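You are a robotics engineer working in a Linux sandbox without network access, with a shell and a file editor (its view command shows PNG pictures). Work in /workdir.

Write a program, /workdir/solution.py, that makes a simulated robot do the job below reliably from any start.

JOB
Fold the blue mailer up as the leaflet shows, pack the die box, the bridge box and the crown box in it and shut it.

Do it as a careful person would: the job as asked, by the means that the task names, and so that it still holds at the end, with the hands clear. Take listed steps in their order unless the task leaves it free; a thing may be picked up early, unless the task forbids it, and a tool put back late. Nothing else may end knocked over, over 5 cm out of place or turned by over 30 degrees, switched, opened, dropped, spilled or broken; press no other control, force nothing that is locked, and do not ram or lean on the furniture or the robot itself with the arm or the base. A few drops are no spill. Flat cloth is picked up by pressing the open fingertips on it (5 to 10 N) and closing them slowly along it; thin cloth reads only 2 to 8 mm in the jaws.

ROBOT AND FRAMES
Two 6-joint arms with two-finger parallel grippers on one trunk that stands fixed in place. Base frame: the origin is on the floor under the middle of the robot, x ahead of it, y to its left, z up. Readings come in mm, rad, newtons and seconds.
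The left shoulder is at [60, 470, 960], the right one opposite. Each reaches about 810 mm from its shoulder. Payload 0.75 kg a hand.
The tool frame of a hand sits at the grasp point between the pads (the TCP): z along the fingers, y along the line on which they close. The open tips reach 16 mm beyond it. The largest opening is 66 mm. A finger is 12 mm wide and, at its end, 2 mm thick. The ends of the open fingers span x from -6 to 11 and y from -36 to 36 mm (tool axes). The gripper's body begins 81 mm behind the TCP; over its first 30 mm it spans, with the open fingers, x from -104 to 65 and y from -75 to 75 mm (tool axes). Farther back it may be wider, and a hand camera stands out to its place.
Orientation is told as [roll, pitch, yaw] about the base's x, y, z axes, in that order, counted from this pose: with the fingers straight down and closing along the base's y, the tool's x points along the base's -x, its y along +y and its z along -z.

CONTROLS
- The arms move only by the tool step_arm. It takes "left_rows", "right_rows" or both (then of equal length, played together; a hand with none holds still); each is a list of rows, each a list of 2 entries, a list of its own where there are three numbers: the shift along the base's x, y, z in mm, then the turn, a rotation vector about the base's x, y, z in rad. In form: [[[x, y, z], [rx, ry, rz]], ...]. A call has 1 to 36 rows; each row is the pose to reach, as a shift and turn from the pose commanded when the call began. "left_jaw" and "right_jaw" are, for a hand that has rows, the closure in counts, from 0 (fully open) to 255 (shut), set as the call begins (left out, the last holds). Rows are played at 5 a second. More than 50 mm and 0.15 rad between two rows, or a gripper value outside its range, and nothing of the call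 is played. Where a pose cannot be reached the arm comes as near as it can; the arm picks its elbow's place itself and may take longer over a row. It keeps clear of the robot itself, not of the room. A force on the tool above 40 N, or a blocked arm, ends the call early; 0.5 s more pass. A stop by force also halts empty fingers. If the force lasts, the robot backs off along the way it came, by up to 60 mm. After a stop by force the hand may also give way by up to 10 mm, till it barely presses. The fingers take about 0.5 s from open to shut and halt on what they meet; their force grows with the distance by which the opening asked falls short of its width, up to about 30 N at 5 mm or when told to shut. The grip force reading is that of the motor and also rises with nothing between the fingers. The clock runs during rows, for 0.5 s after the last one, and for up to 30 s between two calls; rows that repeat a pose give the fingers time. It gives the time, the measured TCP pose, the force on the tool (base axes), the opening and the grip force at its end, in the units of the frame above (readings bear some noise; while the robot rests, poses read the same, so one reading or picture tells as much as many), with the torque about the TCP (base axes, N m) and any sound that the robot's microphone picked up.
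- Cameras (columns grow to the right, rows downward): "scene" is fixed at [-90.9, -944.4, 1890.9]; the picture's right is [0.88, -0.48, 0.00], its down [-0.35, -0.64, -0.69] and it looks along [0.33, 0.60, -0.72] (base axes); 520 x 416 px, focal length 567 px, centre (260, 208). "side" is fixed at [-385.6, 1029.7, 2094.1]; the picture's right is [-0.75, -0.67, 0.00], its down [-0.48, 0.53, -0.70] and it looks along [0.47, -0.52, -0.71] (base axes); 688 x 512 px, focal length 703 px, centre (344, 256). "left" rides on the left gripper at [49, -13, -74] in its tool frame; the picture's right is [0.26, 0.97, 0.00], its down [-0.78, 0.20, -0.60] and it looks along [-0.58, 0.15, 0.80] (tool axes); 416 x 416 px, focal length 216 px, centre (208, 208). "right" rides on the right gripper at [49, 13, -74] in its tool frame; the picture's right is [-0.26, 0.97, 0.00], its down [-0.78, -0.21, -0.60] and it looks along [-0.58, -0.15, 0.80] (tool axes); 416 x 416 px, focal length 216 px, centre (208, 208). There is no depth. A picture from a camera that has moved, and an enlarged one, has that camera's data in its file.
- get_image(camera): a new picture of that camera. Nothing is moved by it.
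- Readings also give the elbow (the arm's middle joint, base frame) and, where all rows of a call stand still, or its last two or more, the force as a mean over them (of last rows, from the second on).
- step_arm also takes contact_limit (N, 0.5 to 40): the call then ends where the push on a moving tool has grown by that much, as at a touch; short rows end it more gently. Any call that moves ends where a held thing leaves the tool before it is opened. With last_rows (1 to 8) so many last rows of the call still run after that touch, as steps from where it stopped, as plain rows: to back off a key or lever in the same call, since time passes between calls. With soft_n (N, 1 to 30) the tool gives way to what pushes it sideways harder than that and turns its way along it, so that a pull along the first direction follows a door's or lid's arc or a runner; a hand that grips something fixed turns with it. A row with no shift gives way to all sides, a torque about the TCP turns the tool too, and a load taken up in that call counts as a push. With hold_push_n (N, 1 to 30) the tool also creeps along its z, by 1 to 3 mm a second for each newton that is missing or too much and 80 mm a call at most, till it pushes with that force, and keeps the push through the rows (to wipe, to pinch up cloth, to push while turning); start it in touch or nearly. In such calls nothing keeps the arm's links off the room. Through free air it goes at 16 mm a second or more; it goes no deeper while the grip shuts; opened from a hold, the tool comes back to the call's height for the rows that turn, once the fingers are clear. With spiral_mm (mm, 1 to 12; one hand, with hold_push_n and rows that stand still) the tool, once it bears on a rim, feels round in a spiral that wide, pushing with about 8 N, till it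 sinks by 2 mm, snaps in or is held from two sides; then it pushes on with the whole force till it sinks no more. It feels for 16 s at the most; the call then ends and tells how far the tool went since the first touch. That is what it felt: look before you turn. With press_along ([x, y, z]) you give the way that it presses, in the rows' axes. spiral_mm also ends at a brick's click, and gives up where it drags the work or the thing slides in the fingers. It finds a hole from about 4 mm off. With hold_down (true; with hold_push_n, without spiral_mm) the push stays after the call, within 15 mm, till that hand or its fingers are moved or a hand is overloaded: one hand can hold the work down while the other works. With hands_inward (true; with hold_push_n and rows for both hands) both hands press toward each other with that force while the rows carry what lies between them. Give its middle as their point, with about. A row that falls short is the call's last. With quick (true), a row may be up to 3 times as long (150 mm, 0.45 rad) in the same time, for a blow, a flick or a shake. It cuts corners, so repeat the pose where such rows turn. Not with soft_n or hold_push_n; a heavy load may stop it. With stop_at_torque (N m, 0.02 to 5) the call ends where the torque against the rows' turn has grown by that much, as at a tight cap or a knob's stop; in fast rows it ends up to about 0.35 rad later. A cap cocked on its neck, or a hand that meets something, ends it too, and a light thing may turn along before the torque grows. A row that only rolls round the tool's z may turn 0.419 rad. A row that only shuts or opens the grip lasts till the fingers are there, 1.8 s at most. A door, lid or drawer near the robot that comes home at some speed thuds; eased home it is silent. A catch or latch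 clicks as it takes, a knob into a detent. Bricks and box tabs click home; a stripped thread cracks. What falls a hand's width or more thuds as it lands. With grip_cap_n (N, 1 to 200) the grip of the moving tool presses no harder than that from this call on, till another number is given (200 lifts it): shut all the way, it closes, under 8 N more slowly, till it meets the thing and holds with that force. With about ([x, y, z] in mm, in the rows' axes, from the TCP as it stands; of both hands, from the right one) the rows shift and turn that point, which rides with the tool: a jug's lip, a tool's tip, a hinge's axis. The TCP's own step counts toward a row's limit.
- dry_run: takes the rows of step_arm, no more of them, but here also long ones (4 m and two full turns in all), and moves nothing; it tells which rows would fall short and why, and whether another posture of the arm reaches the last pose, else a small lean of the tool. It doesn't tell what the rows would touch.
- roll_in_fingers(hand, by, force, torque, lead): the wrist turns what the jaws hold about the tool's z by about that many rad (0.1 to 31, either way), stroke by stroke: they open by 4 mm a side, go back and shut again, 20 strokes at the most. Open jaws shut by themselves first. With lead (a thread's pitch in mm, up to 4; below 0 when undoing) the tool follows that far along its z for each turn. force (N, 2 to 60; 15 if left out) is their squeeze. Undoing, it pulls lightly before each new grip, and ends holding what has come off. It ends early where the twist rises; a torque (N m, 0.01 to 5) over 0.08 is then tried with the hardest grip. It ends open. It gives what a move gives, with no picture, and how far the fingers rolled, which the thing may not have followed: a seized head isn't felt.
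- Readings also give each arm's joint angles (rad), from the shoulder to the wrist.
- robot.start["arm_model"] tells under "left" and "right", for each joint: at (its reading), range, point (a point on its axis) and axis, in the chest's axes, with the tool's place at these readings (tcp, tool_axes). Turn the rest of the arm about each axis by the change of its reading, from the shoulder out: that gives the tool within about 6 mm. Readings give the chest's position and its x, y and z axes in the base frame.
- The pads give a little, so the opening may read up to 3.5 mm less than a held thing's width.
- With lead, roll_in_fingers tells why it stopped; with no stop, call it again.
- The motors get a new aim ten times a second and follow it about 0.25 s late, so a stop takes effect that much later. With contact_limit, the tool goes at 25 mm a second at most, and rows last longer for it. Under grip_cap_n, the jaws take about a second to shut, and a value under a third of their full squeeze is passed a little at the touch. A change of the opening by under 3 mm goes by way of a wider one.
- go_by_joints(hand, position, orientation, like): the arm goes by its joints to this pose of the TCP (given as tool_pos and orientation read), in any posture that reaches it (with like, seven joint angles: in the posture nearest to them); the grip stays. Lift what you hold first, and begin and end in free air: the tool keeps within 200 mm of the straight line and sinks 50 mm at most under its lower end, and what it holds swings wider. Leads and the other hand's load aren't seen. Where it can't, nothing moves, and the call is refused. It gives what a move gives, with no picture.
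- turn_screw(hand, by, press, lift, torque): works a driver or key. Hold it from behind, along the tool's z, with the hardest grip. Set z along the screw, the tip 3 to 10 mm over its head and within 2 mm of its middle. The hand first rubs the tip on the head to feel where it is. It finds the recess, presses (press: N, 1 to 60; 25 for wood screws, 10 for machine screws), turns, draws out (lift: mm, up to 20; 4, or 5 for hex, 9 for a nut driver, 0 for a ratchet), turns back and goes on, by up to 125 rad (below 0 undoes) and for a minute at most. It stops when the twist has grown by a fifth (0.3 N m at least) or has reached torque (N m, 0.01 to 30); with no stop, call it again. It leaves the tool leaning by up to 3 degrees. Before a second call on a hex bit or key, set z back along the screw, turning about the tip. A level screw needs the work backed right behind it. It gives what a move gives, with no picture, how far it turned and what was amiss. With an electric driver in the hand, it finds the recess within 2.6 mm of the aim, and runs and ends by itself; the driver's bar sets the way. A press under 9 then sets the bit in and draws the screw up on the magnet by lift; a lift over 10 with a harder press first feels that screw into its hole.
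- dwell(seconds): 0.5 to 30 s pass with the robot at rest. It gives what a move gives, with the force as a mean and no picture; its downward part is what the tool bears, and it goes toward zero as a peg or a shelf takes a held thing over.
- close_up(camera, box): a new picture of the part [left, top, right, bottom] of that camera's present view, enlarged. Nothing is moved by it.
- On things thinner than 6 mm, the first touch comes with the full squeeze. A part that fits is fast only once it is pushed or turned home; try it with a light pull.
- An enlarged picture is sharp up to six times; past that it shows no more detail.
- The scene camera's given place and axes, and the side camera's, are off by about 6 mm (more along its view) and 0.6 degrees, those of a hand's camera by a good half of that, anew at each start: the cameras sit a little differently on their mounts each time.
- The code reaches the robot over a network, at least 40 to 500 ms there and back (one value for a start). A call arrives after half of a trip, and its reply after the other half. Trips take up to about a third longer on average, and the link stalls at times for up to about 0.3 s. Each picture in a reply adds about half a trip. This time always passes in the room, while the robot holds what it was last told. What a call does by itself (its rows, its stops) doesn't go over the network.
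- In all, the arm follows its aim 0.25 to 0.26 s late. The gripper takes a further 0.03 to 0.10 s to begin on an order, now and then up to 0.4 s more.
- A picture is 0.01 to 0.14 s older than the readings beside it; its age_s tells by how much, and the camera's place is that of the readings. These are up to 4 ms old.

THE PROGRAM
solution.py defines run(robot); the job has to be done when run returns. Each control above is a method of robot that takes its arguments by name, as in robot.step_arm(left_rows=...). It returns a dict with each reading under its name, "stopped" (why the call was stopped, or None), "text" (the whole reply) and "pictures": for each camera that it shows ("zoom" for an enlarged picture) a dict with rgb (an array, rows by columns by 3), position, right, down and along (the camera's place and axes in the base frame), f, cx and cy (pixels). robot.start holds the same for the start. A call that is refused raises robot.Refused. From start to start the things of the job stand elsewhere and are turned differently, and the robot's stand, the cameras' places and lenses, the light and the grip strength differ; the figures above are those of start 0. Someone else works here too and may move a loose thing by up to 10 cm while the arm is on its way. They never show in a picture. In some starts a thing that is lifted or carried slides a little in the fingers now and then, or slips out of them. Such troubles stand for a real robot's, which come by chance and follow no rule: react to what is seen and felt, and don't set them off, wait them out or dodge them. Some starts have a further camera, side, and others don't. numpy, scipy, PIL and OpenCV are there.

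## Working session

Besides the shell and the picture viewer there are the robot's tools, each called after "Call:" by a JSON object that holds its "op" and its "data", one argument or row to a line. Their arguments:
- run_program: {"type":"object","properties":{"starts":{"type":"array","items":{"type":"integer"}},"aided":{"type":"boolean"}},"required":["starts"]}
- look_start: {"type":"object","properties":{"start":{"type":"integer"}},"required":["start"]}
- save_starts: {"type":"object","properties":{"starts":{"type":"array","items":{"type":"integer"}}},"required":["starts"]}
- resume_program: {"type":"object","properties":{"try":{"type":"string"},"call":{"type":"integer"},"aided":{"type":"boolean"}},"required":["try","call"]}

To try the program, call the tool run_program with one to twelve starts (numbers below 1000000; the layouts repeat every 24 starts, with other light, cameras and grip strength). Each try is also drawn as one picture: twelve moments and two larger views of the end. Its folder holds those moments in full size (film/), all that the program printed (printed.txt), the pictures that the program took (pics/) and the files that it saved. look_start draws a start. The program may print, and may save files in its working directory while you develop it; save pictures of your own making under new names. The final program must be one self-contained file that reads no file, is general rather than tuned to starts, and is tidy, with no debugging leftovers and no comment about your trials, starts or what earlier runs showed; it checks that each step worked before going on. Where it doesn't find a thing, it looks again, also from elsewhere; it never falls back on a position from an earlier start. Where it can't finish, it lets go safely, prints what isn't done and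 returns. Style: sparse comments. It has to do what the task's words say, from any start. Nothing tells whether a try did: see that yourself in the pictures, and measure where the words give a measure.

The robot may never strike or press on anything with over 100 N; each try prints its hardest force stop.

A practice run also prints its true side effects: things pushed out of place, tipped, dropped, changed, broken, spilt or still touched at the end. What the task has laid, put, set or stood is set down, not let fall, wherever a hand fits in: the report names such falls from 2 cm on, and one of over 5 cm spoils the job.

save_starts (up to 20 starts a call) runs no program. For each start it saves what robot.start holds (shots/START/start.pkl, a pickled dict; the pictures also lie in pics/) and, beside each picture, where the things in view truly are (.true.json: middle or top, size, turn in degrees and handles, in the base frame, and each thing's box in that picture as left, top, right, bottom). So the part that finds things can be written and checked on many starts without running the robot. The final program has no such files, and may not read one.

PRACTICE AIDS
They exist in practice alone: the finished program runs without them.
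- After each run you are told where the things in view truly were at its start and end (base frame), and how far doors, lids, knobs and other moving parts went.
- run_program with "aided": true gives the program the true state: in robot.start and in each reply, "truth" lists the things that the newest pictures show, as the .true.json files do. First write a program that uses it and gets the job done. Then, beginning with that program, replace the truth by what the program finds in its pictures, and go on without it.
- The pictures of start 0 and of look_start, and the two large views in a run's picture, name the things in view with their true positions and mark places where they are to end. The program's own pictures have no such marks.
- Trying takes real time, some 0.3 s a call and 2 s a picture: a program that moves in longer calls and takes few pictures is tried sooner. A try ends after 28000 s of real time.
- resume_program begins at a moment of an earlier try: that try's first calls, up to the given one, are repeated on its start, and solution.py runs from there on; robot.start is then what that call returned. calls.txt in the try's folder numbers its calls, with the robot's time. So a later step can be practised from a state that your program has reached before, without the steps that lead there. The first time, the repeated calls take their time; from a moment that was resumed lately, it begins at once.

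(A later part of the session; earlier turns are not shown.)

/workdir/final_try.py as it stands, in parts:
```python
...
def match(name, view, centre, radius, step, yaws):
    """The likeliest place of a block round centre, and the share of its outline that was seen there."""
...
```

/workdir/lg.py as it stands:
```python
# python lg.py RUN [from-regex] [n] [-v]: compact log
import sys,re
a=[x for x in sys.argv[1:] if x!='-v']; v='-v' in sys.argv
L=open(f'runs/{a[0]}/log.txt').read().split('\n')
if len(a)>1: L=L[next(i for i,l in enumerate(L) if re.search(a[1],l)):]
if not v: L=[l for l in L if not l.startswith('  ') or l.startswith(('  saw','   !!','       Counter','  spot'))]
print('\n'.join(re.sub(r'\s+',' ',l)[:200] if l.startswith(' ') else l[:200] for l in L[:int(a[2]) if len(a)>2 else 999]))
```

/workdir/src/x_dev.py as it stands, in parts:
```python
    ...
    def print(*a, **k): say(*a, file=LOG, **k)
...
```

```bash
cd /workdir
for s in 10 11 17; do echo "== $s"; python lg.py 114_start$s '^shut the lid' 24 -v | cut -c1-150 | grep -v -e Counter -e '^ left z' | sed 's/ w6[56]\.[0-9]//'; done
```

```text
== 10
shut the lid
 in #706 at[ 89.2 12.3 209. ] e[ 1. 2.3 -1.4] F[10. -9. 2.] [360.0, 129.0, 741.0] -0.2 42.4 83.6
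 in #708 at[ 70.2 13.4 196.9] e[3.4 3.4 0.8] F[10. -8. 2.] [360.0, 129.0, 741.0] 7.8 51.9 83.6
 in #710 at[ 36.9 12.5 180.8] e[3.5 2.5 3.2] F[ 9. -7. 1.] [359.0, 129.0, 741.0] 20.8 63.6 83.7
 in #712 at[ 14.4 12.6 160.1] e[2.5 2.6 0.8] F[ 7. -7. 2.] [359.0, 129.0, 741.0] 32.8 71.4 83.7
 settled #714 at[ 11.6 11.4 158.2] e[-0.3 1.4 -1.1] F[ 3. -0. 6.] [360.0, 128.0, 741.0] 34.2 70.6 83.7
 in #716 at[ -4.7 8.7 137.3] e[-2.1 -1.3 0.6] F[2. 0. 6.] [361.0, 127.0, 741.0] 46.4 73.5 None
 settled #720 at[ -2.1 8.8 137.5] e[ 0.4 -1.2 0.8] F[-4. 0. -2.] [363.0, 127.0, 741.0] 46.2 72.6 None
 in #722 at[ -2.3 11.3 114.3] e[6.1 1.3 2. ] F[ 1. -1. 6.] [377.0, 129.0, 741.0] 59.7 70.0 None
 settled #726 at[ -8.1 10.6 111.7] e[ 0.3 0.6 -0.7] F[ 1. 1. -5.] [378.0, 128.0, 741.0] 63.1 58.9 None
 in #728 at[-2.3 10.6 98.7] e[5.4 0.6 1.1] F[1. 0. 5.] [388.0, 128.0, 741.0] 70.1 59.6 None
 settled #730 at[-5.4 9.7 97.7] e[ 2.3 -0.3 0.1] F[ 2. -1. 4.] [388.0, 128.0, 741.0] 70.2 58.4 None
 in #732 at[-6.4 12.8 87.3] e[6.3 2.8 0.9] F[ 5. -8. -2.] [392.0, 129.0, 741.0] 76.6 57.6 None
 in #734 at[-9.6 13.4 80.2] e[8.1 3.4 2.2] F[ 1. -2. 5.] [393.0, 129.0, 741.0] 80.9 57.3 None
 in #736 at[-14.3 14.1 70.2] e[2.7 4.1 0.6] F[-8. 9. 9.] [395.0, 128.0, 741.0] 94.7 7.3 None
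 free #738 at[-66.5 11.7 218.7] e[ 0.5 1.7 -0.9] F[ 1. 1. -6.] [385.0, 126.0, 741.0] 53.0 29.3
 guesses [407, 595, 535]
 saw z46 #744 t1096 [361.6 126.3] 3.2 e[-28.4 -6.7 0.5] 0.2 0.18 li=34(53) tu=43(31)
 guesses [1226, 1099, 663]
 saw z47 #744 t1096 [388.6 128.1] 2.3 e[-1.4 -4.9 0.5] -0.7 0.46 li=56(53) tu=43(31)
bring the mailer back into place
== 11
shut the lid
 in #680 at[ 88. 11.8 209. ] e[ 1.2 1.8 -1. ] F[10. -9. 1.] [353.0, 124.0, 743.0] 0.1 43.2 83.7
 in #682 at[ 68.6 13.2 196.7] e[2.5 3.2 0.8] F[ 7. -7. 1.] [353.0, 124.0, 742.0] 8.5 52.4 83.7
 in #684 at[ 38.3 13.9 179.1] e[4.8 3.9 1.5] F[ 9. -7. 2.] [353.0, 124.0, 742.0] 21.0 66.1 83.8
 in #686 at[ 14.7 12.9 160.6] e[2.7 2.9 1.4] F[ 6. -6. 2.] [353.0, 124.0, 742.0] 34.2 70.9 83.8
 settled #688 at[ 12.2 11.5 159. ] e[ 0.3 1.5 -0.2] F[0. 1. 6.] [353.0, 124.0, 742.0] 35.6 70.6 83.8
 in #690 at[ -5.5 9.3 136.4] e[-3. -0.7 -0.3] F[1. 0. 5.] [353.0, 124.0, 742.0] 48.0 74.3 83.8
 settled #694 at[ -4.2 7.9 137.1] e[-1.7 -2.1 0.4] F[-8. 6. 2.] [353.0, 124.0, 741.0] 47.0 75.9 83.8
 in #696 at[ -5.2 8.3 114.4] e[ 3.2 -1.7 2. ] F[-1. -2. 7.] [353.0, 124.0, 741.0] 55.0 97.4 None
 settled #698 at[ -7.8 11.4 111. ] e[ 0.6 1.4 -1.3] F[ 3. -9. 0.] [353.0, 124.0, 741.0] 56.1 95.8 None
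 in #700 at[-5.5 12.9 95.8] e[ 2.2 2.9 -1.8] F[-1. -3. 5.] [353.0, 124.0, 741.0] 62.7 110.1 None
 settled #704 at[-6.5 8.9 98.2] e[ 1.1 -1.1 0.6] F[-1. 0. -1.] [353.0, 124.0, 741.0] 57.2 107.0 None
 in #706 at[-7.5 10.4 88.6] e[5.1 0.4 2.1] F[ 2. -8. -1.] [353.0, 124.0, 741.0] 63.0 112.7 None
 in #708 at[-10.1 11.9 80.1] e[7.5 1.9 2.1] F[-0. -2. 5.] [353.0, 124.0, 741.0] 65.3 113.0 None
 in #710 at[-14.6 10.9 78.5] e[2.4 0.9 8.9] F[-10. 14. 19.] [354.0, 124.0, 741.0] 83.4 89.3 None
 free #712 at[-68.4 10.2 218.7] e[-1.4 0.2 -0.9] F[ 1. 1. -6.] [354.0, 124.0, 741.0] 70.8 90.7
 guesses [1064, 1078, 906]
 saw z42 #718 t1121 [359.8 123.7] 8.7 e[ 5.8 -1.3 0.5] 0.7 0.49 li=72 tu=91
shut the lid
 in #727 at[-20.8 11.3 82.3] e[ 4.5 1.3 -0.5] F[-1. -2. 5.] [354.0, 125.0, 742.0] 70.9 96.7 None
 in #729 at[-18. 13.8 76.8] e[8.3 3.8 0.3] F[ 0. -2. 4.] [354.0, 125.0, 742.0] 72.9 101.6 None
 in #731 at[-14. 9.4 78.8] e[ 3. -0.6 9.1] F[-8. 11. 19.] [355.0, 124.0, 741.0] 83.5 89.3 None
== 17
shut the lid
 in #800 at[ 88.1 9.3 209.3] e[ 0.9 -0.7 -0.5] F[11. -8. 2.] [367.0, 132.0, 742.0] 0.0 44.3 83.5
 in #802 at[ 70.9 11.7 197.3] e[3.7 1.7 0.5] F[12. -8. 2.] [367.0, 132.0, 742.0] 7.5 53.5 83.6
 in #804 at[ 36.3 12.1 181.3] e[4.6 2.1 3.5] F[ 9. -4. 2.] [367.0, 131.0, 741.0] 22.2 63.9 83.7
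 in #806 at[ 11.8 12. 161.6] e[1.7 2. 2.1] F[ 9. -6. 2.] [367.0, 131.0, 741.0] 35.3 68.6 83.7
 settled #808 at[ 10.2 11.2 159.8] e[-0. 1.2 0.3] F[3. 0. 6.] [367.0, 131.0, 742.0] 36.3 68.7 83.7
 in #810 at[ -6.4 9.9 138.1] e[-2. -0.1 1.1] F[2. 1. 6.] [367.0, 131.0, 741.0] 48.3 73.1 83.7
 settled #811 at[ -6.4 9.9 138.1] e[-2. -0.1 1.1] F[2. 1. 6.] [367.0, 131.0, 741.0] 48.4 73.1 83.7
 in #813 at[-12.1 9.3 112.7] e[-1.9 -0.7 0.1] F[-1. 0. 6.] [367.0, 131.0, 741.0] 58.9 88.2 None
 settled #814 at[-12.1 9.3 112.7] e[-1.9 -0.7 0.1] F[-1. 0. 6.] [367.0, 131.0, 741.0] 59.6 86.9 None
 in #816 at[-8.5 9.7 98.8] e[ 1. -0.3 1. ] F[-2. -1. 5.] [367.0, 131.0, 741.0] 65.1 104.4 None
 settled #817 at[-8.5 9.7 98.8] e[ 1. -0.3 1. ] F[-2. -1. 5.] [367.0, 131.0, 741.0] 65.1 104.4 None
 in #819 at[-11.5 9.5 88.4] e[ 2.9 -0.5 1.7] F[ 3. -7. -2.] [367.0, 131.0, 741.0] 74.1 106.5 None
 in #821 at[-15.2 9.2 82.1] e[ 4.3 -0.8 3.9] F[-0. -2. 4.] [368.0, 131.0, 741.0] 79.9 103.5 None
 in #823 at[-14.6 11.5 81.2] e[ 2.5 1.5 11.5] F[-14. 14. 23.] w63.7 [369.0, 131.0, 741.0] 83.8 88.9 None
 free #825 at[-68. 9.5 219.1] e[-1. -0.5 -0.5] F[ 1. 1. -5.] [369.0, 131.0, 741.0] 83.2 89.1
 guesses [941, 972, 776]
 saw z49 #831 t1360 [366.5 128.8] 4.5 e[-2.5 -2.2 0.5] -0.5 0.51 li=83 tu=90
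press the lid home
 press #835 at[-20.4 -9.3 90.9] e[ 4.6 -9.3 25. ] F[-1. 4. 37.] w13.6 [375.0, 123.0, 741.0] 84.2 88.8 83.7 83.6
 saw z50 #841 t1377 [368.6 124.5] 3.7 e[-3.4 -2.5 0.5] -0.3 0.50
the mailer is folded, packed and shut
```

```bash
cd /workdir && for s in 13 16 18 20 22 23 24; do echo "== $s"; python lg.py 114_start$s '^shut the lid' 20 -v | grep -e '^ in' -e '^ settled' | python -c "
import sys,re
for l in sys.stdin:
    m=re.match(r' (\w+) #\d+ at\[(.*?)\] e\[(.*?)\] F.*\] +(\S+) (\S+) (\S+)',l); e=[round(float(x)) for x in m[3].split()]
    print(m[1][0],e[0],e[2],m[4].split('.')[0]+'/'+m[5].split('.')[0],end=' | ')
print()"; done
```

```text
== 13
i 1 0 0/44 | i 4 1 7/57 | i 4 1 20/69 | i 3 2 32/72 | s 0 -1 34/72 | i -1 0 45/78 | s -1 0 45/78 | i 0 2 55/91 | s 0 2 55/91 | i 1 2 61/105 | s 1 2 61/105 | i 3 2 71/108 | i 6 2 75/107 | i 0 -2 98/80 | 
== 16
i 1 -1 0/44 | i 2 0 7/54 | i 4 2 21/64 | i 2 1 34/66 | s -1 0 35/67 | i -2 0 46/71 | s -2 0 46/71 | i -1 0 55/86 | s -1 0 55/86 | i 0 2 61/99 | s 0 2 61/99 | i 3 2 70/103 | i 5 1 76/103 | i -1 -3 97/80 | 
== 18
i 0 -1 0/44 | i 3 1 7/54 | i 4 1 20/66 | i 2 1 33/69 | s 1 0 33/69 | i -1 0 46/74 | s -1 0 46/74 | i 0 1 55/89 | s 0 1 55/89 | i 2 1 62/104 | s 2 1 62/104 | i 3 2 70/106 | i 5 2 78/103 | i -1 -2 97/80 | 
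== 20
i 1 -2 1/44 | i 2 0 9/54 | i 2 1 23/64 | i 2 0 36/68 | s 1 1 36/67 | i -3 0 49/70 | s -1 0 48/72 | i 1 1 58/88 | s 1 1 58/88 | i 1 2 64/102 | s 1 -1 65/102 | i 5 0 71/106 | i 6 1 76/103 | i 1 -1 98/80 | 
== 22
i 2 -2 -0/44 | i 3 1 7/53 | i 5 1 20/68 | i 3 1 32/72 | s 1 2 32/72 | i -2 1 45/77 | s -2 1 45/77 | i 0 0 55/94 | s 0 0 55/94 | i 2 2 62/109 | s 1 -2 62/108 | i 4 0 70/111 | i 6 0 74/110 | i -1 -2 96/81 | 
== 23
i 1 -2 1/45 | i 3 1 7/56 | i 4 2 22/66 | i 2 1 35/70 | s 0 0 35/71 | i -2 1 46/75 | s -2 1 46/75 | i 0 1 56/89 | s 0 1 56/89 | i 2 1 63/101 | s 2 1 63/101 | i 4 3 70/104 | i 6 3 77/101 | i 0 -2 98/80 | 
== 24
i 0 -2 0/44 | i 2 0 8/51 | i 3 0 22/64 | i 2 1 34/65 | s 0 -1 35/65 | i -2 -1 48/69 | s -1 1 47/69 | i 1 2 55/85 | s 1 2 55/85 | i 2 2 61/99 | s 2 0 62/99 | i 4 1 70/103 | i 6 1 76/99 | i 0 -2 96/81 | 
```

```bash
cd /workdir && wc -l src/*.py && cat src/job.py
```

```text
   254 src/arm.py
   173 src/board.py
    90 src/boxes.py
    79 src/calib.py
    20 src/e1.py
    33 src/e10.py
    16 src/e11.py
    26 src/e12.py
    12 src/e13.py
     8 src/e14.py
    10 src/e15.py
    15 src/e16.py
    18 src/e17.py
    13 src/e18.py
    29 src/e19.py
    27 src/e2.py
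     6 src/e20.py
    35 src/e21.py
    29 src/e22.py
    35 src/e23.py
    23 src/e24.py
    27 src/e25.py
    42 src/e26.py
    27 src/e27.py
    23 src/e28.py
    14 src/e29.py
    17 src/e3.py
    15 src/e30.py
    25 src/e31.py
    17 src/e32.py
    14 src/e33.py
    26 src/e34.py
    17 src/e35.py
    15 src/e36.py
    21 src/e37.py
    12 src/e38.py
    15 src/e39.py
    32 src/e4.py
    11 src/e40.py
    19 src/e41.py
    13 src/e42.py
    15 src/e43.py
    15 src/e44.py
     7 src/e45.py
    14 src/e46.py
    19 src/e47.py
     7 src/e48.py
    10 src/e49.py
    28 src/e5.py
    13 src/e50.py
     7 src/e51.py
    14 src/e52.py
    21 src/e6.py
    11 src/e7.py
    29 src/e8.py
     9 src/e9.py
   120 src/eyes.py
    48 src/head.py
   750 src/job.py
   701 src/job_ctx14.py
   154 src/model.py
   155 src/pack.py
   250 src/task.py
   267 src/vision.py
   156 src/x_dev.py
    75 src/x_lib.py
  4248 total
# ---------------------------------------------------------------- reaching
def behind(p, R, push, width):
    """The hand's pose that puts the end of the rear finger, as seen along push, at p."""
    return p + R[:, 1] * np.sign(R[:, 1] @ push) * width / 2, R


def sole(R):
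    """How far a fingertip's lowest corner lies under its middle."""
    return (5 * abs(R[2, 0]) + 2.2 * abs(R[2, 1])) * UP


def leaning(arm, push, back=(0,), aside=(0,)):
    """Tool axes that close along push, with their rank: leaning back and to the left by these angles, best first."""
    level = np.cross(UP, push)
    axes = [(abs(a - back[0]) + 0.3 * abs(b - aside[0]), turn(-np.radians(a) * level) @ turn(-np.radians(b) * push)
             @ pointing(bearing(push), 90, roll)) for a in back for b in aside for roll in (90, -90)]
    return [(rank + arm.swing(R), R) for rank, R in axes]


def on_platform(p, R):
    points = hand_points(p, R, OPEN)
    return ((points[:, 0] < 205) & (points[:, 2] < 848)).any()


def flatwise(heading, roll):
    """Tool axes, in a flat panel's axes, with the fingers on both its faces."""
    return pointing(heading, 0, 90 + roll)


HOLDING = 14
ANY_SIDE = (0, 10, -10, 20, -20, 30, -30, 38, -38)


class Reacher(Watcher):
    def __init__(self, robot):
        super().__init__(robot)
        self.blocks, self.holder, self.touched, self.done, self.fast = {}, None, [], set(), {}
        self.guesses = []

    def other(self, arm):
        return self.right if arm is self.left else self.left

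    def hindrance(self, arm, poses, width, touch=(), alone=False, margin=4, mailer=None):
        """What is in the way of these poses, if anything. The fingers may touch the panels named."""
        if arm.room(poses) < 0:
            return 'the joints'
        other = self.other(arm)
        others = hand_points(*other.aim, other.width)
        mailer = mailer or self.mailer
        card, raised = mailer.cloud(), mailer.cloud(touch)
        raised = raised[raised[:, 2] > TABLE + 5]
        things = np.vstack([card[:0]] + [block.top for name, block in self.blocks.items() if name not in touch])
        for p, R, *_ in poses:
            body = p + BODY @ R.T
            if body[:, 2].min() < TABLE + 8:
                return 'the table'
            if on_platform(p, R):
                return 'the platform'
            if not alone and min(body_gap(others, p, R), finger_gap(others, p, R, width)) < 22:
                return 'the other hand'
            if body_gap(card, p, R) < margin + 2 or finger_gap(raised, p, R, width) < margin:
                return 'the card'
            if min(body_gap(things, p, R), finger_gap(things, p, R, width)) < margin:
                return 'another thing'

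    def over(self, arm, p, R, height):
        p = np.r_[p[:2], max(p[2], TABLE + height)]
        while arm.joints(p, R)[2] < arm.LOW[2] + 0.05:
            p = p + 5 * unit((arm.shoulder - p) * [1, 1, 0])
        for _ in range(8):
            R = arm.pose(np.clip(arm.joints(p, R), arm.LOW + 0.03, arm.HIGH - 0.03))[1]
        return p, R

    def travel(self, arm, p, R, width, lowest=0):
        """Up, across by the lowest clear way, and down to the pose."""
        self.let_go(arm, 0)
        self.resync(arm)
        shares = np.linspace(0, 1, 14)
        for margin, height, straight in itertools.product((10, 2), (25, 50, 90, 130, 180, 250), (True, False)):
            a, b = (arm.joints(*self.over(arm, *end, max(height, lowest))) for end in (arm.aim, (p, R)))
            way = [arm.between(a, b, t) if straight else arm.pose(a + t * (b - a)) for t in shares]
            if not self.hindrance(arm, way, max(width, arm.width), margin=margin):
                break
        else:
            raise NoWay(f'the {arm.name} hand has no clear way')
        start, *way = way[::13] if straight else way
        if abs(width - arm.width) < 3:
            return self.move({arm: [start, *way, (p, R)]})
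        self.move({arm: [start]})
        self.move({arm: [*way, (p, R)]}, jaws={arm: width})

    def entry(self, arm, p, R, width):
        """The nearest place back along the fingers that the hand can come straight down to."""
        for start in p - np.outer((0, 15, 30, 45), R[:, 2]):
            if not self.hindrance(arm, [self.over(arm, start, R, height) for height in range(0, 200, 12)], width, alone=True, margin=7):
                return start
        return p

    def resync(self, arm):
        """A stop leaves the commanded pose unknown, which shows as a lasting lag; in free air a jump mends that."""
        lag = np.abs(arm.q - arm.goal)[2:] / [0.022, 0.016, 0.014, 0.02]
        if lag.max() > 1 and arm.aim[0][2] > TABLE + 70 and not self.hindrance(arm, [arm.aim], arm.width, margin=15):
            print('   resync', arm.name, lag)
            with contextlib.suppress(Trouble):
                self.jump(arm, *arm.aim)

    def let_go(self, arm, rise=30):
        p, R = arm.aim
        if arm.force.any() or rise:
            self.move({arm: [(p, R), (p + rise * unit(0.2 * UP - R[:, 2]), R)]})

    def stand_back(self, arm):
        p = np.r_[360, self.mailer.p[1] + 270 * arm.side, TABLE + 150]
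        if np.linalg.norm(arm.aim[0] - p) > 20:
            self.travel(arm, p, pointing(-60 * arm.side, 75), arm.width)

    def ease_off(self, arm):
        """Lifts a hand that only pressed the card down, and takes it out of the other one's way."""
        if arm is not self.holder and arm.force.any():
            with contextlib.suppress(NoWay):
                self.stand_back(arm)

    def overlook(self, arm, turned=0):
        """Takes the open hand to where its camera has the whole mailer before it."""
        for distance, dip, heading in itertools.product((220, 270, 330), (85, 70), (75, 95, 55)):
            pose = self.viewpoint(arm, pointing(-(heading + turned) * arm.side, dip), self.mailer.at(0, 10 * arm.side, 30), distance)
            if not self.hindrance(arm, [pose], OPEN, margin=25):
                with contextlib.suppress(NoWay):
                    return self.travel(arm, *pose, OPEN)

    def get_clear(self, *arms):
        """After a mishap: the hands let go and draw back the way their fingers point."""
        if self.holder in arms:
            self.holder = None
        for arm in arms:
            if arm.force.any() or finger_gap(self.mailer.cloud(), arm.p, arm.R, arm.width) < 25:
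                p, R = arm.p, arm.R
                self.move({arm: [(p + 2 * UP, R)]}, jaws={arm: min(OPEN, arm.width + 18)}, rest=2, grip_cap_n=200)
                self.move({arm: [self.over(arm, p - 55 * R[:, 2], R, p[2] - TABLE + 30)]}, speed=70)

    def look(self, arm, moved=None, shift=6, spread=0.22):
        """Finds anew how the mailer lies; moved: the angles that some creases are now thought to have."""
        guesses = [self.mailer.folded({**(moved or {}), **guess, **self.fast}) for guess in self.guesses or [{}]]
        self.mailer, self.guesses = guesses[0], []
        sigma = unsure(shift, shift / 2, creases=2)
        sigma[[5 + INDEX[name] for name in moved or ()]] = spread
        sigma[[5 + INDEX[name] for name in self.fast]] = [0.04 if name in ('front', 'back') else 0.01 for name in self.fast]

        def judge(m, views, lost):
            m, views = m.copy(), [copy.copy(view) for view in views]
            if lost:
                m = locate(m, views, m.yaw + np.radians(np.arange(-60, 61, 5)))[0]
            estimate(m, views, sigma)
            return agreement(m, views), m, views

        for turned in (0, 30, -30):
            if arm:
                self.ease_off(self.other(arm))
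                self.overlook(arm, turned)
            views = [self.fixed_view(name, self.mailer.at(40, 0, 50), 260) for name in self.trusted]
            views += [self.hand_view(hand) for hand in self.arms if hand is arm or not arm]
            for lost in (False, True):
                results = [judge(guess, views, lost) for guess in guesses]
                _, m, seen = max(results, key=lambda result: result[0])
                if len(results) > 1: print('   guesses', [round(r[0]) for r in results])
                self.saw(m, seen)
                if share_found(seen) > 0.4:
                    self.mailer = m
                    return m
        raise Trouble('the mailer was lost from sight')

    def press(self, arm, p, R, force=21):
        self.travel(arm, p + 8 * UP, R, HOLDING)
        self.move({arm: [(p, R), (p, R, -force * UP)]}, speed=40)

    def stances(self, arm, spots):
        """Poses, best first, in which both fingertips press on one of these spots of the flat card."""
        options = []
        for k, spot in enumerate(spots):
            p = self.mailer.at(*spot, CARD / 2)
            if arm.force.any() and np.linalg.norm(p - arm.p) < 15:
                options.append((-9, arm.aim))
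            for aside, dip, roll in itertools.product((-40, -20, 0, 20, 40), range(35, 91, 5), (0, -70, 70)):
                R = pointing(bearing(p - arm.shoulder) + aside, dip, roll)
                if arm.room([(p, R)]) > 0 and not on_platform(p - 30 * UP, R):
                    rank = 6 * k + abs(aside) / 5 + abs(dip - 65) / 3 + abs(roll) / 7
                    options.append((rank, (p + sole(R) + abs(R[2, 1]) * HOLDING / 2 * UP, R)))
        return [pose for _, pose in sorted(options, key=lambda option: option[0])
                if not self.hindrance(arm, [pose], HOLDING, alone=True)]

    def arrange(self, arm, options, plan, width, moved, spots=()):
        """Takes the best option whose plan (hand poses, the mailer's states) is clear and leaves the other hand room.

        Unless that hand holds the mailer, it is put to press on one of the spots, or stands back if there are none."""
        other, clear, self.touched = self.other(arm), {}, moved
        stays = self.holder is other
        stances = functools.cache(lambda: [other.aim] if stays else self.stances(other, spots) if spots else [None])
        options = [option for _, option in sorted(options, key=lambda option: option[0])]

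        def work(option):
            poses, states = plan(option)
            why = arm.room(poses) < 0 and 'the joints'
            for pose, m in zip(poses, states):
                why = why or self.hindrance(arm, [pose], width, moved, alone=True, mailer=m)
            self.why(why, poses)
            card = np.vstack([m.cloud() for m in states])[::2]
            return not why and (card[card[:, 2] > TABLE + 6], np.vstack([hand_points(*pose[:2], width) for pose in poses]))

        def gap(pose, card, hand):
            return min(min(body_gap(points, *pose), finger_gap(points, *pose, HOLDING)) + bonus
                       for points, bonus in ((card, 99 if stays else 18), (hand, 0)))

        for need in (35, 22):
            for k, option in enumerate(options):
                if k not in clear:
                    clear[k] = work(option)
                for stance in stances() if clear[k] else ():
                    if stance is None:
                        if gap(other.aim, *clear[k]) < 60:
                            self.stand_back(other)
                        self.let_go(other, 30 * other.force.any())
                        return option
                    if gap(stance, *clear[k]) > need:
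                        self.chosen(arm, plan(option)[0], stance, gap(stance, *clear[k]))
                        if spots and not (other.force.any() and np.allclose(stance[0], other.aim[0])):
                            if body_gap(hand_points(*arm.aim, arm.width), stance[0] + 40 * UP, stance[1]) < 70:
                                self.stand_back(arm)
                            self.press(other, *stance)
                        return option
        raise NoWay(f'the hands cannot get at the {moved[0]}')


# ---------------------------------------------------------------- folding
HANDLE = 'back_ear', 1
BASE_HOLDS = (15, -35), (15, -50), (0, -45), (15, -62), (0, -62)


def side_parts(s):
    return [(kind, s) for kind in ('outer', 'top', 'inner', 'front_ear', 'back_ear')]


class Folder(Reacher):
    def unpinch(self, arm, width=30, away=30):
        if arm is self.holder:
            self.holder = None
        self.grip(arm, width)
        p, R = arm.aim
        self.move({arm: [self.over(arm, p - away * R[:, 2], R, p[2] - TABLE + 0.8 * away)]}, speed=100)

    def bring(self, arm, *place):
        """Slides the mailer to this place with the hand that holds it."""
        (p, R), m, force = arm.aim, self.mailer, arm.force
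        states = self.slide(m, *place)
        poses = [(state.p + state.R @ m.R.T @ (p - m.p) + UP, state.R @ m.R.T @ R) for state in states]
        if self.hindrance(arm, poses[-1:], 6, NAMES, mailer=states[-1]):
            raise NoWay('the holding hand does not get there')
        self.move({arm: poses + [(poses[-1][0] - UP, poses[-1][1], force)]}, speed=50)
        self.mailer = states[-1]
        return {}

    def release(self, arm, *place):
        self.stand_back(self.other(arm))
        with contextlib.suppress(NoWay):
            self.bring(arm, *place)
        self.unpinch(arm)
        return {wall: min(84, self.mailer[wall]) for wall in ('front', 'back')}

    def take(self, arm, name, spots, headings, states, holds=(), touch=(), width=36, rolls=(0, 180)):
        """Pinches a panel at one of these spots; gives the poses that carry it through these states of the mailer.

        headings: ways that the fingers may point in the flat panel, best first."""
        def plan(option):
            spot, grasp = option
            poses = [(m.on(name, *spot), m.frames()[0][INDEX[name]] @ grasp) for m in states]
            line = spot - np.arange(80)[:, None] * grasp[:2, 2]
            depth = np.any([_inside(INDEX[n], line, 0.1) for n in (name, *touch)], 0).sum()
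< truncated lines 345-554 >
...k(other, 68)
        for most, ear in itertools.product((84, 78, 72, 66), (80, 72)):
            try:
                self.carry(arm, self.take(arm, HANDLE, [(99, 116)], (-105, -115, -125, -135, -145),
                                          self.between({HANDLE: ear}, {'back': most, HANDLE: ear}, 6), BASE_HOLDS))
                break
            except NoWay:
                continue
        else:
            raise NoWay('the back ear is out of reach')
        p, R = arm.aim
        self.move({arm: [(p - UP, R, -4 * UP)]})
        self.holder = arm
        self.glimpse('raised', arm, 'back', 'front', HANDLE)
        self.look(other, {'back': most, HANDLE: ear}, spread=0.1)
        self.take_back(other)
        self.glimpse('taken', other, 'back', 'front', HANDLE)
        self.unpinch(arm)
        return {**self.lean_back(other, 68), HANDLE: 84}

    def take_back(self, arm):
        states = [self.mailer.folded({'back': a}) for a in (self.mailer['back'], 68, 87)]
        p, R, m = self.take(arm, 'back', [(u, -74) for u in (92, 98, 104)], (112, 118, 124, 106), states, (),
                            [('back_ear', -1), ('wing', -1)])[0]
        axes, origin = (part[INDEX['back']] for part in m.frames())
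        self.holder, self.grasp = arm, ((p - origin) @ axes, axes.T @ R)

    def lean_back(self, arm, degrees):
        """Sets the angle of the pinched back wall, and presses the mailer down by it."""
        poses = []
        for m in self.between({}, {'back': degrees}, 2)[1:]:
            axes, origin = (part[INDEX['back']] for part in m.frames())
            poses.append((origin + axes @ self.grasp[0] - UP, axes @ self.grasp[1], -6 * axes[:, 0]))
        self.move({arm: poses}, speed=50)
        return {'back': degrees}

    def overturn(self, arm, s):
        """While the other hand tips the mailer, one finger gets under a side; it pushes that up and over the ears."""
        m, other, inward = self.mailer, self.other(arm), -s * self.mailer.R[:, 1]
        inner, top, outer = ('inner', s), ('top', s), ('outer', s)
        tip, foot = turn(np.radians(7) * s * m.R[:, 0]), m.at(0, -s * HALF_V, 0)
        tipped = m.copy()
        tipped.p, tipped.R = foot + tip @ (m.p - foot), tip @ m.R
        way = [(a, 0, 0) for a in (24, 40, 57, 74, 90)] + [(90, b, 0) for b in (22, 45, 68, 88)] + [(90, 88, c) for c in (20, 40, 58)]
        states = [tipped] * 2 + [m.folded({outer: a, top: b, inner: c}) for a, b, c in way]

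        def plan(R):
            along, poses = unit(R[:, 2] - m.R[:, 0] * (R[:, 2] @ m.R[:, 0])), []
            for k, state in enumerate(states):
                edge, crease = (state.on(inner, -8, v * s, -CARD / 2) for v in (223.2, 160.25))
                p = edge + (30 if k < 4 else 22) * min(along, unit(crease - edge), key=lambda way: way @ inward)
                poses.append(behind(p + sole(R) - 12 * (k == 0) * inward, R, inward, OPEN if k < 4 else 20))
            return poses, states

        options = leaning(arm, inward, (28, 24, 20, 16), [s * -k for k in (12, 18, 6, 25, 0)])
        poses = plan(self.arrange(arm, options, plan, 20, side_parts(s)))[0]
        (p, R), down = other.aim, other.force
        self.travel(arm, poses[0][0] - 45 * poses[0][1][:, 2], poses[0][1], OPEN)
        self.move({other: [(p, R), (foot + tip @ (p - foot) + 2 * UP, tip @ R)]}, speed=40)
        self.glimpse('tipped', arm, outer, top, inner)
        self.move({arm: poses[:2]}, speed=60)
        self.move({arm: poses[2:4], other: [(p, R), (p, R, -12 * UP)]}, speed=50)
        self.glimpse('under', arm, outer, top, inner)
        for part in poses[4:7], poses[7:9], poses[9:11], poses[11:12], poses[12:13], poses[13:]:
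            self.move({arm: part}, speed=50, jaws={arm: 20})
            self.glimpse('over', arm, outer, top, inner)
        self.move({arm: poses[-2:3:-1] + [(poses[4][0] - 40 * inward + 20 * UP, poses[4][1])], other: [(p, R, down)]}, speed=80)
        return {outer: 45, top: 45, inner: 27}

    def shove(self, arm, s, way, reach, width, ending):
        """Plans to push a side inward with the leading fingertip, this far from the inner wall's crease.

        way: angles of the side's three creases; ending: further places of that fingertip, from the wall's foot,
        each with the hand's lean and opening."""
        m, inward = self.mailer, -s * self.mailer.R[:, 1]
        inner, top, outer = ('inner', s), ('top', s), ('outer', s)
        states = [m.folded({outer: a, top: b, inner: c}) for a, b, c in way[:1] + way]

        def lead(p, R, width=width):
            return behind(p + sole(R), R, -inward, width) if width else (p + sole(R) - 5 * inward, R)

        def tilted(R, degrees):
            return turn(np.radians(degrees) * np.cross(inward, UP)) @ R

        def plan(R):
            poses = []
            for k, state in enumerate(states):
                lean = tilted(R, np.interp(k, (2, 5), (10, 0)))
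                tip, edge = (state.on(inner, -6, v * s, -CARD / 2) for v in (160.25 + reach, 223))
                face = lean[:, 2] - 0.43 * inward
                if edge[2] > tip[2]:
                    tip = min(tip, edge + (tip[2] - edge[2]) / face[2] * face, key=lambda p: p @ inward)
                poses.append(lead(tip - (1 + 12 * (k == 0)) * inward, lean))
            poses += [lead(m.at(-6, s * (HALF_V - v), w), tilted(R, lean), opening) for v, w, lean, opening in ending]
            return poses, states + [m.folded({outer: 88, top: 45, inner: 55})] * len(ending)

        if width:
            options = leaning(arm, inward, (2, 5), [s * -k for k in (12, 18, 6, 25, 0, 32)])
        else:
            options = leaning(arm, m.R[:, 0], (10, 16, 4, 22, 28), [s * k for k in (3, 8, -2)])
        poses = plan(self.arrange(arm, options, plan, width, side_parts(s)))[0]
        self.travel(arm, *poses[0], width)
        self.settle(arm, within=2)
        return poses[1:]

    def crimp(self, arm, s):
        """Folds the narrow top of a side, by pressing beside its ridge while the outer wall stands at its stop."""
        m, inward = self.mailer, -s * self.mailer.R[:, 1]
        inner, top, outer = ('inner', s), ('top', s), ('outer', s)
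        way = [(m[outer] + t * (90 - m[outer]), m[top], m[inner] + 2 * t) for t in (0, 0.25, 0.5, 0.75, 1)]
        way += [(90, max(6, m[top]), 64), (90, max(10, m[top]), 76)]
        poses = self.shove(arm, s, way, 8, 0, [(v, w, 0, 0) for v, w in ((10, 72.5), (12, 71), (13.5, 68.5), (14, 66), (14, 65))])
        self.move({arm: poses[:5]}, speed=60)
        self.glimpse('up', arm, outer, top, inner)
        for pose, (push, press) in zip(poses[5:], ((1, 5), (3, 11), (6, 16), (6, 19), (3, 20), (1, 20), (0, 24))):
            self.move({arm: [(*pose, push * inward - press * UP)]}, speed=25)
            self.glimpse('crimp', arm, outer, top, inner)
        p, R = poses[-1]
        self.move({arm: [(p + 4 * UP, R), (p + 15 * UP - 15 * inward, R), (p + 30 * UP - 70 * inward, R)]}, speed=60)
        return {outer: 47, top: 48, inner: 36}

    def roll(self, arm, s):
        """Pushes a side over the ears, till the hand straddles the wall."""
        m = self.mailer
        inner, top, outer = ('inner', s), ('top', s), ('outer', s)
        way = [(m[outer] + t * (82 - m[outer]), m[top] + 6 * t, m[inner] + 6 * t) for t in (0, 0.33, 0.66, 1)]
        ending = [(35, 75, 18, OPEN), (45, 71, 18, 50), (48, 52, 11, 50), (47, 34, 6, 50), (27, 24, 0, 30), (18.5, 11, 0, 30)]
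        poses = self.shove(arm, s, way, 36, OPEN, ending)
        for part, width in ((poses[:5], OPEN), (poses[5:6], 50), (poses[6:8], 50), (poses[8:], 30)):
            self.move({arm: part}, speed=50, jaws={arm: width})
            self.glimpse('roll', arm, outer, top, inner)
        self.settle(arm)

    def lock(self, arm, s):
        """Squeezes the straddled wall shut and slides down it, which draws the tabs into their slots."""
        self.roll(arm, s)
        names = [(k, s) for k in ('outer', 'top', 'inner')] + ['front', 'back']
        p, R = arm.aim
        self.guesses = [dict(zip(names, angles)) for angles in ((90, 79, 101), (51, 48, 65))]
        with contextlib.suppress(Stopped):
            self.grip(arm, 17)
        with contextlib.suppress(Stopped):
            self.grip(arm, 0, grip_cap_n=200)
        self.glimpse('full', arm, *names)
        with contextlib.suppress(Stopped):
            self.grip(arm, 0, grip_cap_n=5)
            self.move({arm: [(p - 2 * UP, R, -13 * UP), (p - 6 * UP, R, -13 * UP)]}, speed=20, rest=1)
        self.glimpse('slid', arm, *names)
        self.move({arm: [(arm.p, R)]})
        self.grip(arm, 36, grip_cap_n=200)
        self.move({arm: [(p, R), (p - 80 * R[:, 2], R)]}, speed=80)
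        self.glimpse('left', arm, *names)
        return self.guesses[0]

    def seat(self, arm, s):
        """Presses on a side's ridge till its tabs click."""
        m = self.mailer

        def plan(R):
            p = m.at(-6, 85 * s, WALL + 3) + sole(R)
            return [(p + 10 * UP, R), (p - 2 * UP, R)], [m, m]

        options = leaning(arm, m.R[:, 0], (10, 16, 4, 22, 28), [s * k for k in (0, 8, -8, 16, -16)])
        above, on = plan(self.arrange(arm, options, plan, 0, side_parts(s)))[0]
        self.travel(arm, *above, 0)
        self.settle(arm)
        self.move({arm: [(*on, -4 * UP), (*on, -22 * UP)]}, speed=20, rest=1)
        self.glimpse('seat', arm, ('top', s), 'front', 'back')
        self.let_go(arm)
        self.done.add(('pressed', s))
        return {('top', s): 86, ('inner', s): 94}

    def arc(self, name, u, v, degrees, w=0.0):
        """Where a point of the flat blank would be with that panel's crease at this angle."""
        return self.mailer.folded({name: degrees}).on(name, u, v, w)

    def outward(self, name):
        return self.mailer.R @ np.cross(UP, AXIS[INDEX[name]])

    def family(self, name):
        return [n for n, moves in zip(NAMES, MOVES[:, INDEX[name]]) if moves]

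    def flip(self, arm, name, spots):
        """Raises a panel: one fingertip presses at its crease, the other closes on its edge, and the hand rocks over."""
        out, start = self.outward(name), self.mailer[name]
        depth = (self.mailer.at(*spots[0], 0) - self.mailer.at(*PIVOT[INDEX[name]])) @ out
        span, away = min(OPEN, depth + 8), max(0, 3.5 - start / 4)

        def at(option, angle, width=span):
            R = turn(np.radians(angle) * np.cross(out, UP)) @ option[0]
            return behind(self.mailer.at(*option[1], CARD / 2) + (away - span) * out + sole(R), R, out, width)

        def plan(option):
            return ([at(option, t * option[2]) for t in (0, 0.5, 1)],
                    [self.mailer.folded({name: start + t * option[2]}) for t in (0, 0.5, 1)])

        def rock(*steps):
            return [(*at(option, angle, arm.width), -press * UP - push * out) for angle, press, push in steps]

        options = [(rank + 2 * k + 54 - most, (R, spot, most)) for rank, R in leaning(arm, -out, (2.4,), ANY_SIDE)
                   for k, spot in enumerate(spots) for most in (54, 46, 39, 33, 28)]
        option = self.arrange(arm, options, plan, span, self.family(name))
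        p, R = at(option, 0)
        self.travel(arm, p + 7 * UP, R, span)
        for _ in range(3):
            self.settle(arm, within=0.8)
            self.move({arm: rock((0, 2, 0), (0, 23, 0))}, speed=30)
            tilt = 0
            for _ in range(4):
                # The inner fingertip has to bear the load, with the outer one just touching the table.
                excess = -span * arm.R[2, 1] * np.sign(arm.R[:, 1] @ out) - 2.5
                print('     excess', round(excess, 1), round(tilt, 1))
                if excess < 0.3 and (excess > -0.3 or start >= 11):
                    break
                tilt += 1.2 * np.degrees(excess / span)
                self.move({arm: rock((tilt, 23, 0))})
            self.grip(arm, depth * cos(start) - 17, grip_cap_n=14)
            self.glimpse('shut', arm, name)
            lack = depth * cos(start) - arm.width
            if lack < 8:
                break
            # Either the outer fingertip stood on the card, or the inner one too far out.
            edge = (arm.p - self.mailer.at(*option[1], 0)) @ out + arm.width / 2 + depth * (1 - cos(start))
            self.mailer.p += (4 if lack > 15 else edge) * out
            self.move({arm: [(arm.p + 7 * UP, R)]}, speed=50)
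            self.move({arm: [(at(option, 0)[0] + 7 * UP, R)]}, jaws={arm: span}, rest=2, grip_cap_n=200)
        else:
            raise Trouble(f'the fingers missed the edge of the {name}')
        # Jaws that are asked for little more cannot drag the inner fingertip far onto the panel.
        self.move({arm: rock((tilt, 23, 4), (8, 23, 4), (22, 20, 3))}, speed=45, jaws={arm: arm.width - 3.6})
        self.glimpse('half', arm, name)
        self.move({arm: rock((28, 17, 1), (option[2], 10, 0))}, speed=45, jaws={arm: arm.width - 7})
        self.glimpse('flip', arm, name)
        with contextlib.suppress(Stopped):
            self.grip(arm, OPEN, grip_cap_n=200)
        p, R = arm.aim
        self.move({arm: [(p, R), (p + 12 * out + 8 * UP, R), (p + 20 * out + 55 * UP, R)]}, speed=80, jaws={arm: OPEN})
        self.guesses = [{name: 0.55 * (option[2] - 16) + 0.75 * start}, {name: start}]
        return self.guesses[0]

    def sweep(self, arm, name, u, v, spots, most, width=30):
        """Pushes a raised panel over by its edge with one finger behind it, and lets it come back."""
        out = self.outward(name)
        hinge = self.mailer.on(name, *np.where(AXIS[INDEX[name]][:2], (u, v), PIVOT[INDEX[name]][:2]))
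        start = np.clip(22, self.mailer[name] - 10, self.mailer[name])
        gap = self.arc(name, u, v, start)[2] - TABLE - 3

        def at(R, angle, away=0.0, up=0.0):
            along = unit(R[:, 2] - np.cross(UP, out) * (R[:, 2] @ np.cross(UP, out)))
            inward = unit(hinge - self.arc(name, u, v, angle))
            depth = min(22, gap / abs(along[2]) + max(0, angle - 45) / 2)
            p = self.arc(name, u, v, angle, -CARD / 2) + depth * (along if along @ out > inward @ out else inward)
            return behind(p + sole(R) + away * out + up * UP, R, -out, width)

        def plan(R):
            angles = np.linspace(start, most, 5)
            return [at(R, a, 9 * (a == start)) for a in angles], [self.mailer.folded({name: a}) for a in angles]

        leans = (25, 30, 20, 15, 10) if start < 22 else (15, 20, 10, 25, 5)
        R = self.arrange(arm, leaning(arm, -out, leans, ANY_SIDE), plan, width, self.family(name), spots)
        self.travel(arm, *at(R, start, 9), width)
        way = [at(R, start, 2)] + [at(R, a) for a in np.r_[np.arange(start + 8, most, 12), most, most]]
        way += [at(R, a) for a in np.linspace(most, 0.45 * most, 6)] + [at(R, 0.42 * most, 5, 35)]
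        self.move({arm: way}, speed=70)
        return {name: 0.53 * most - 8}
```

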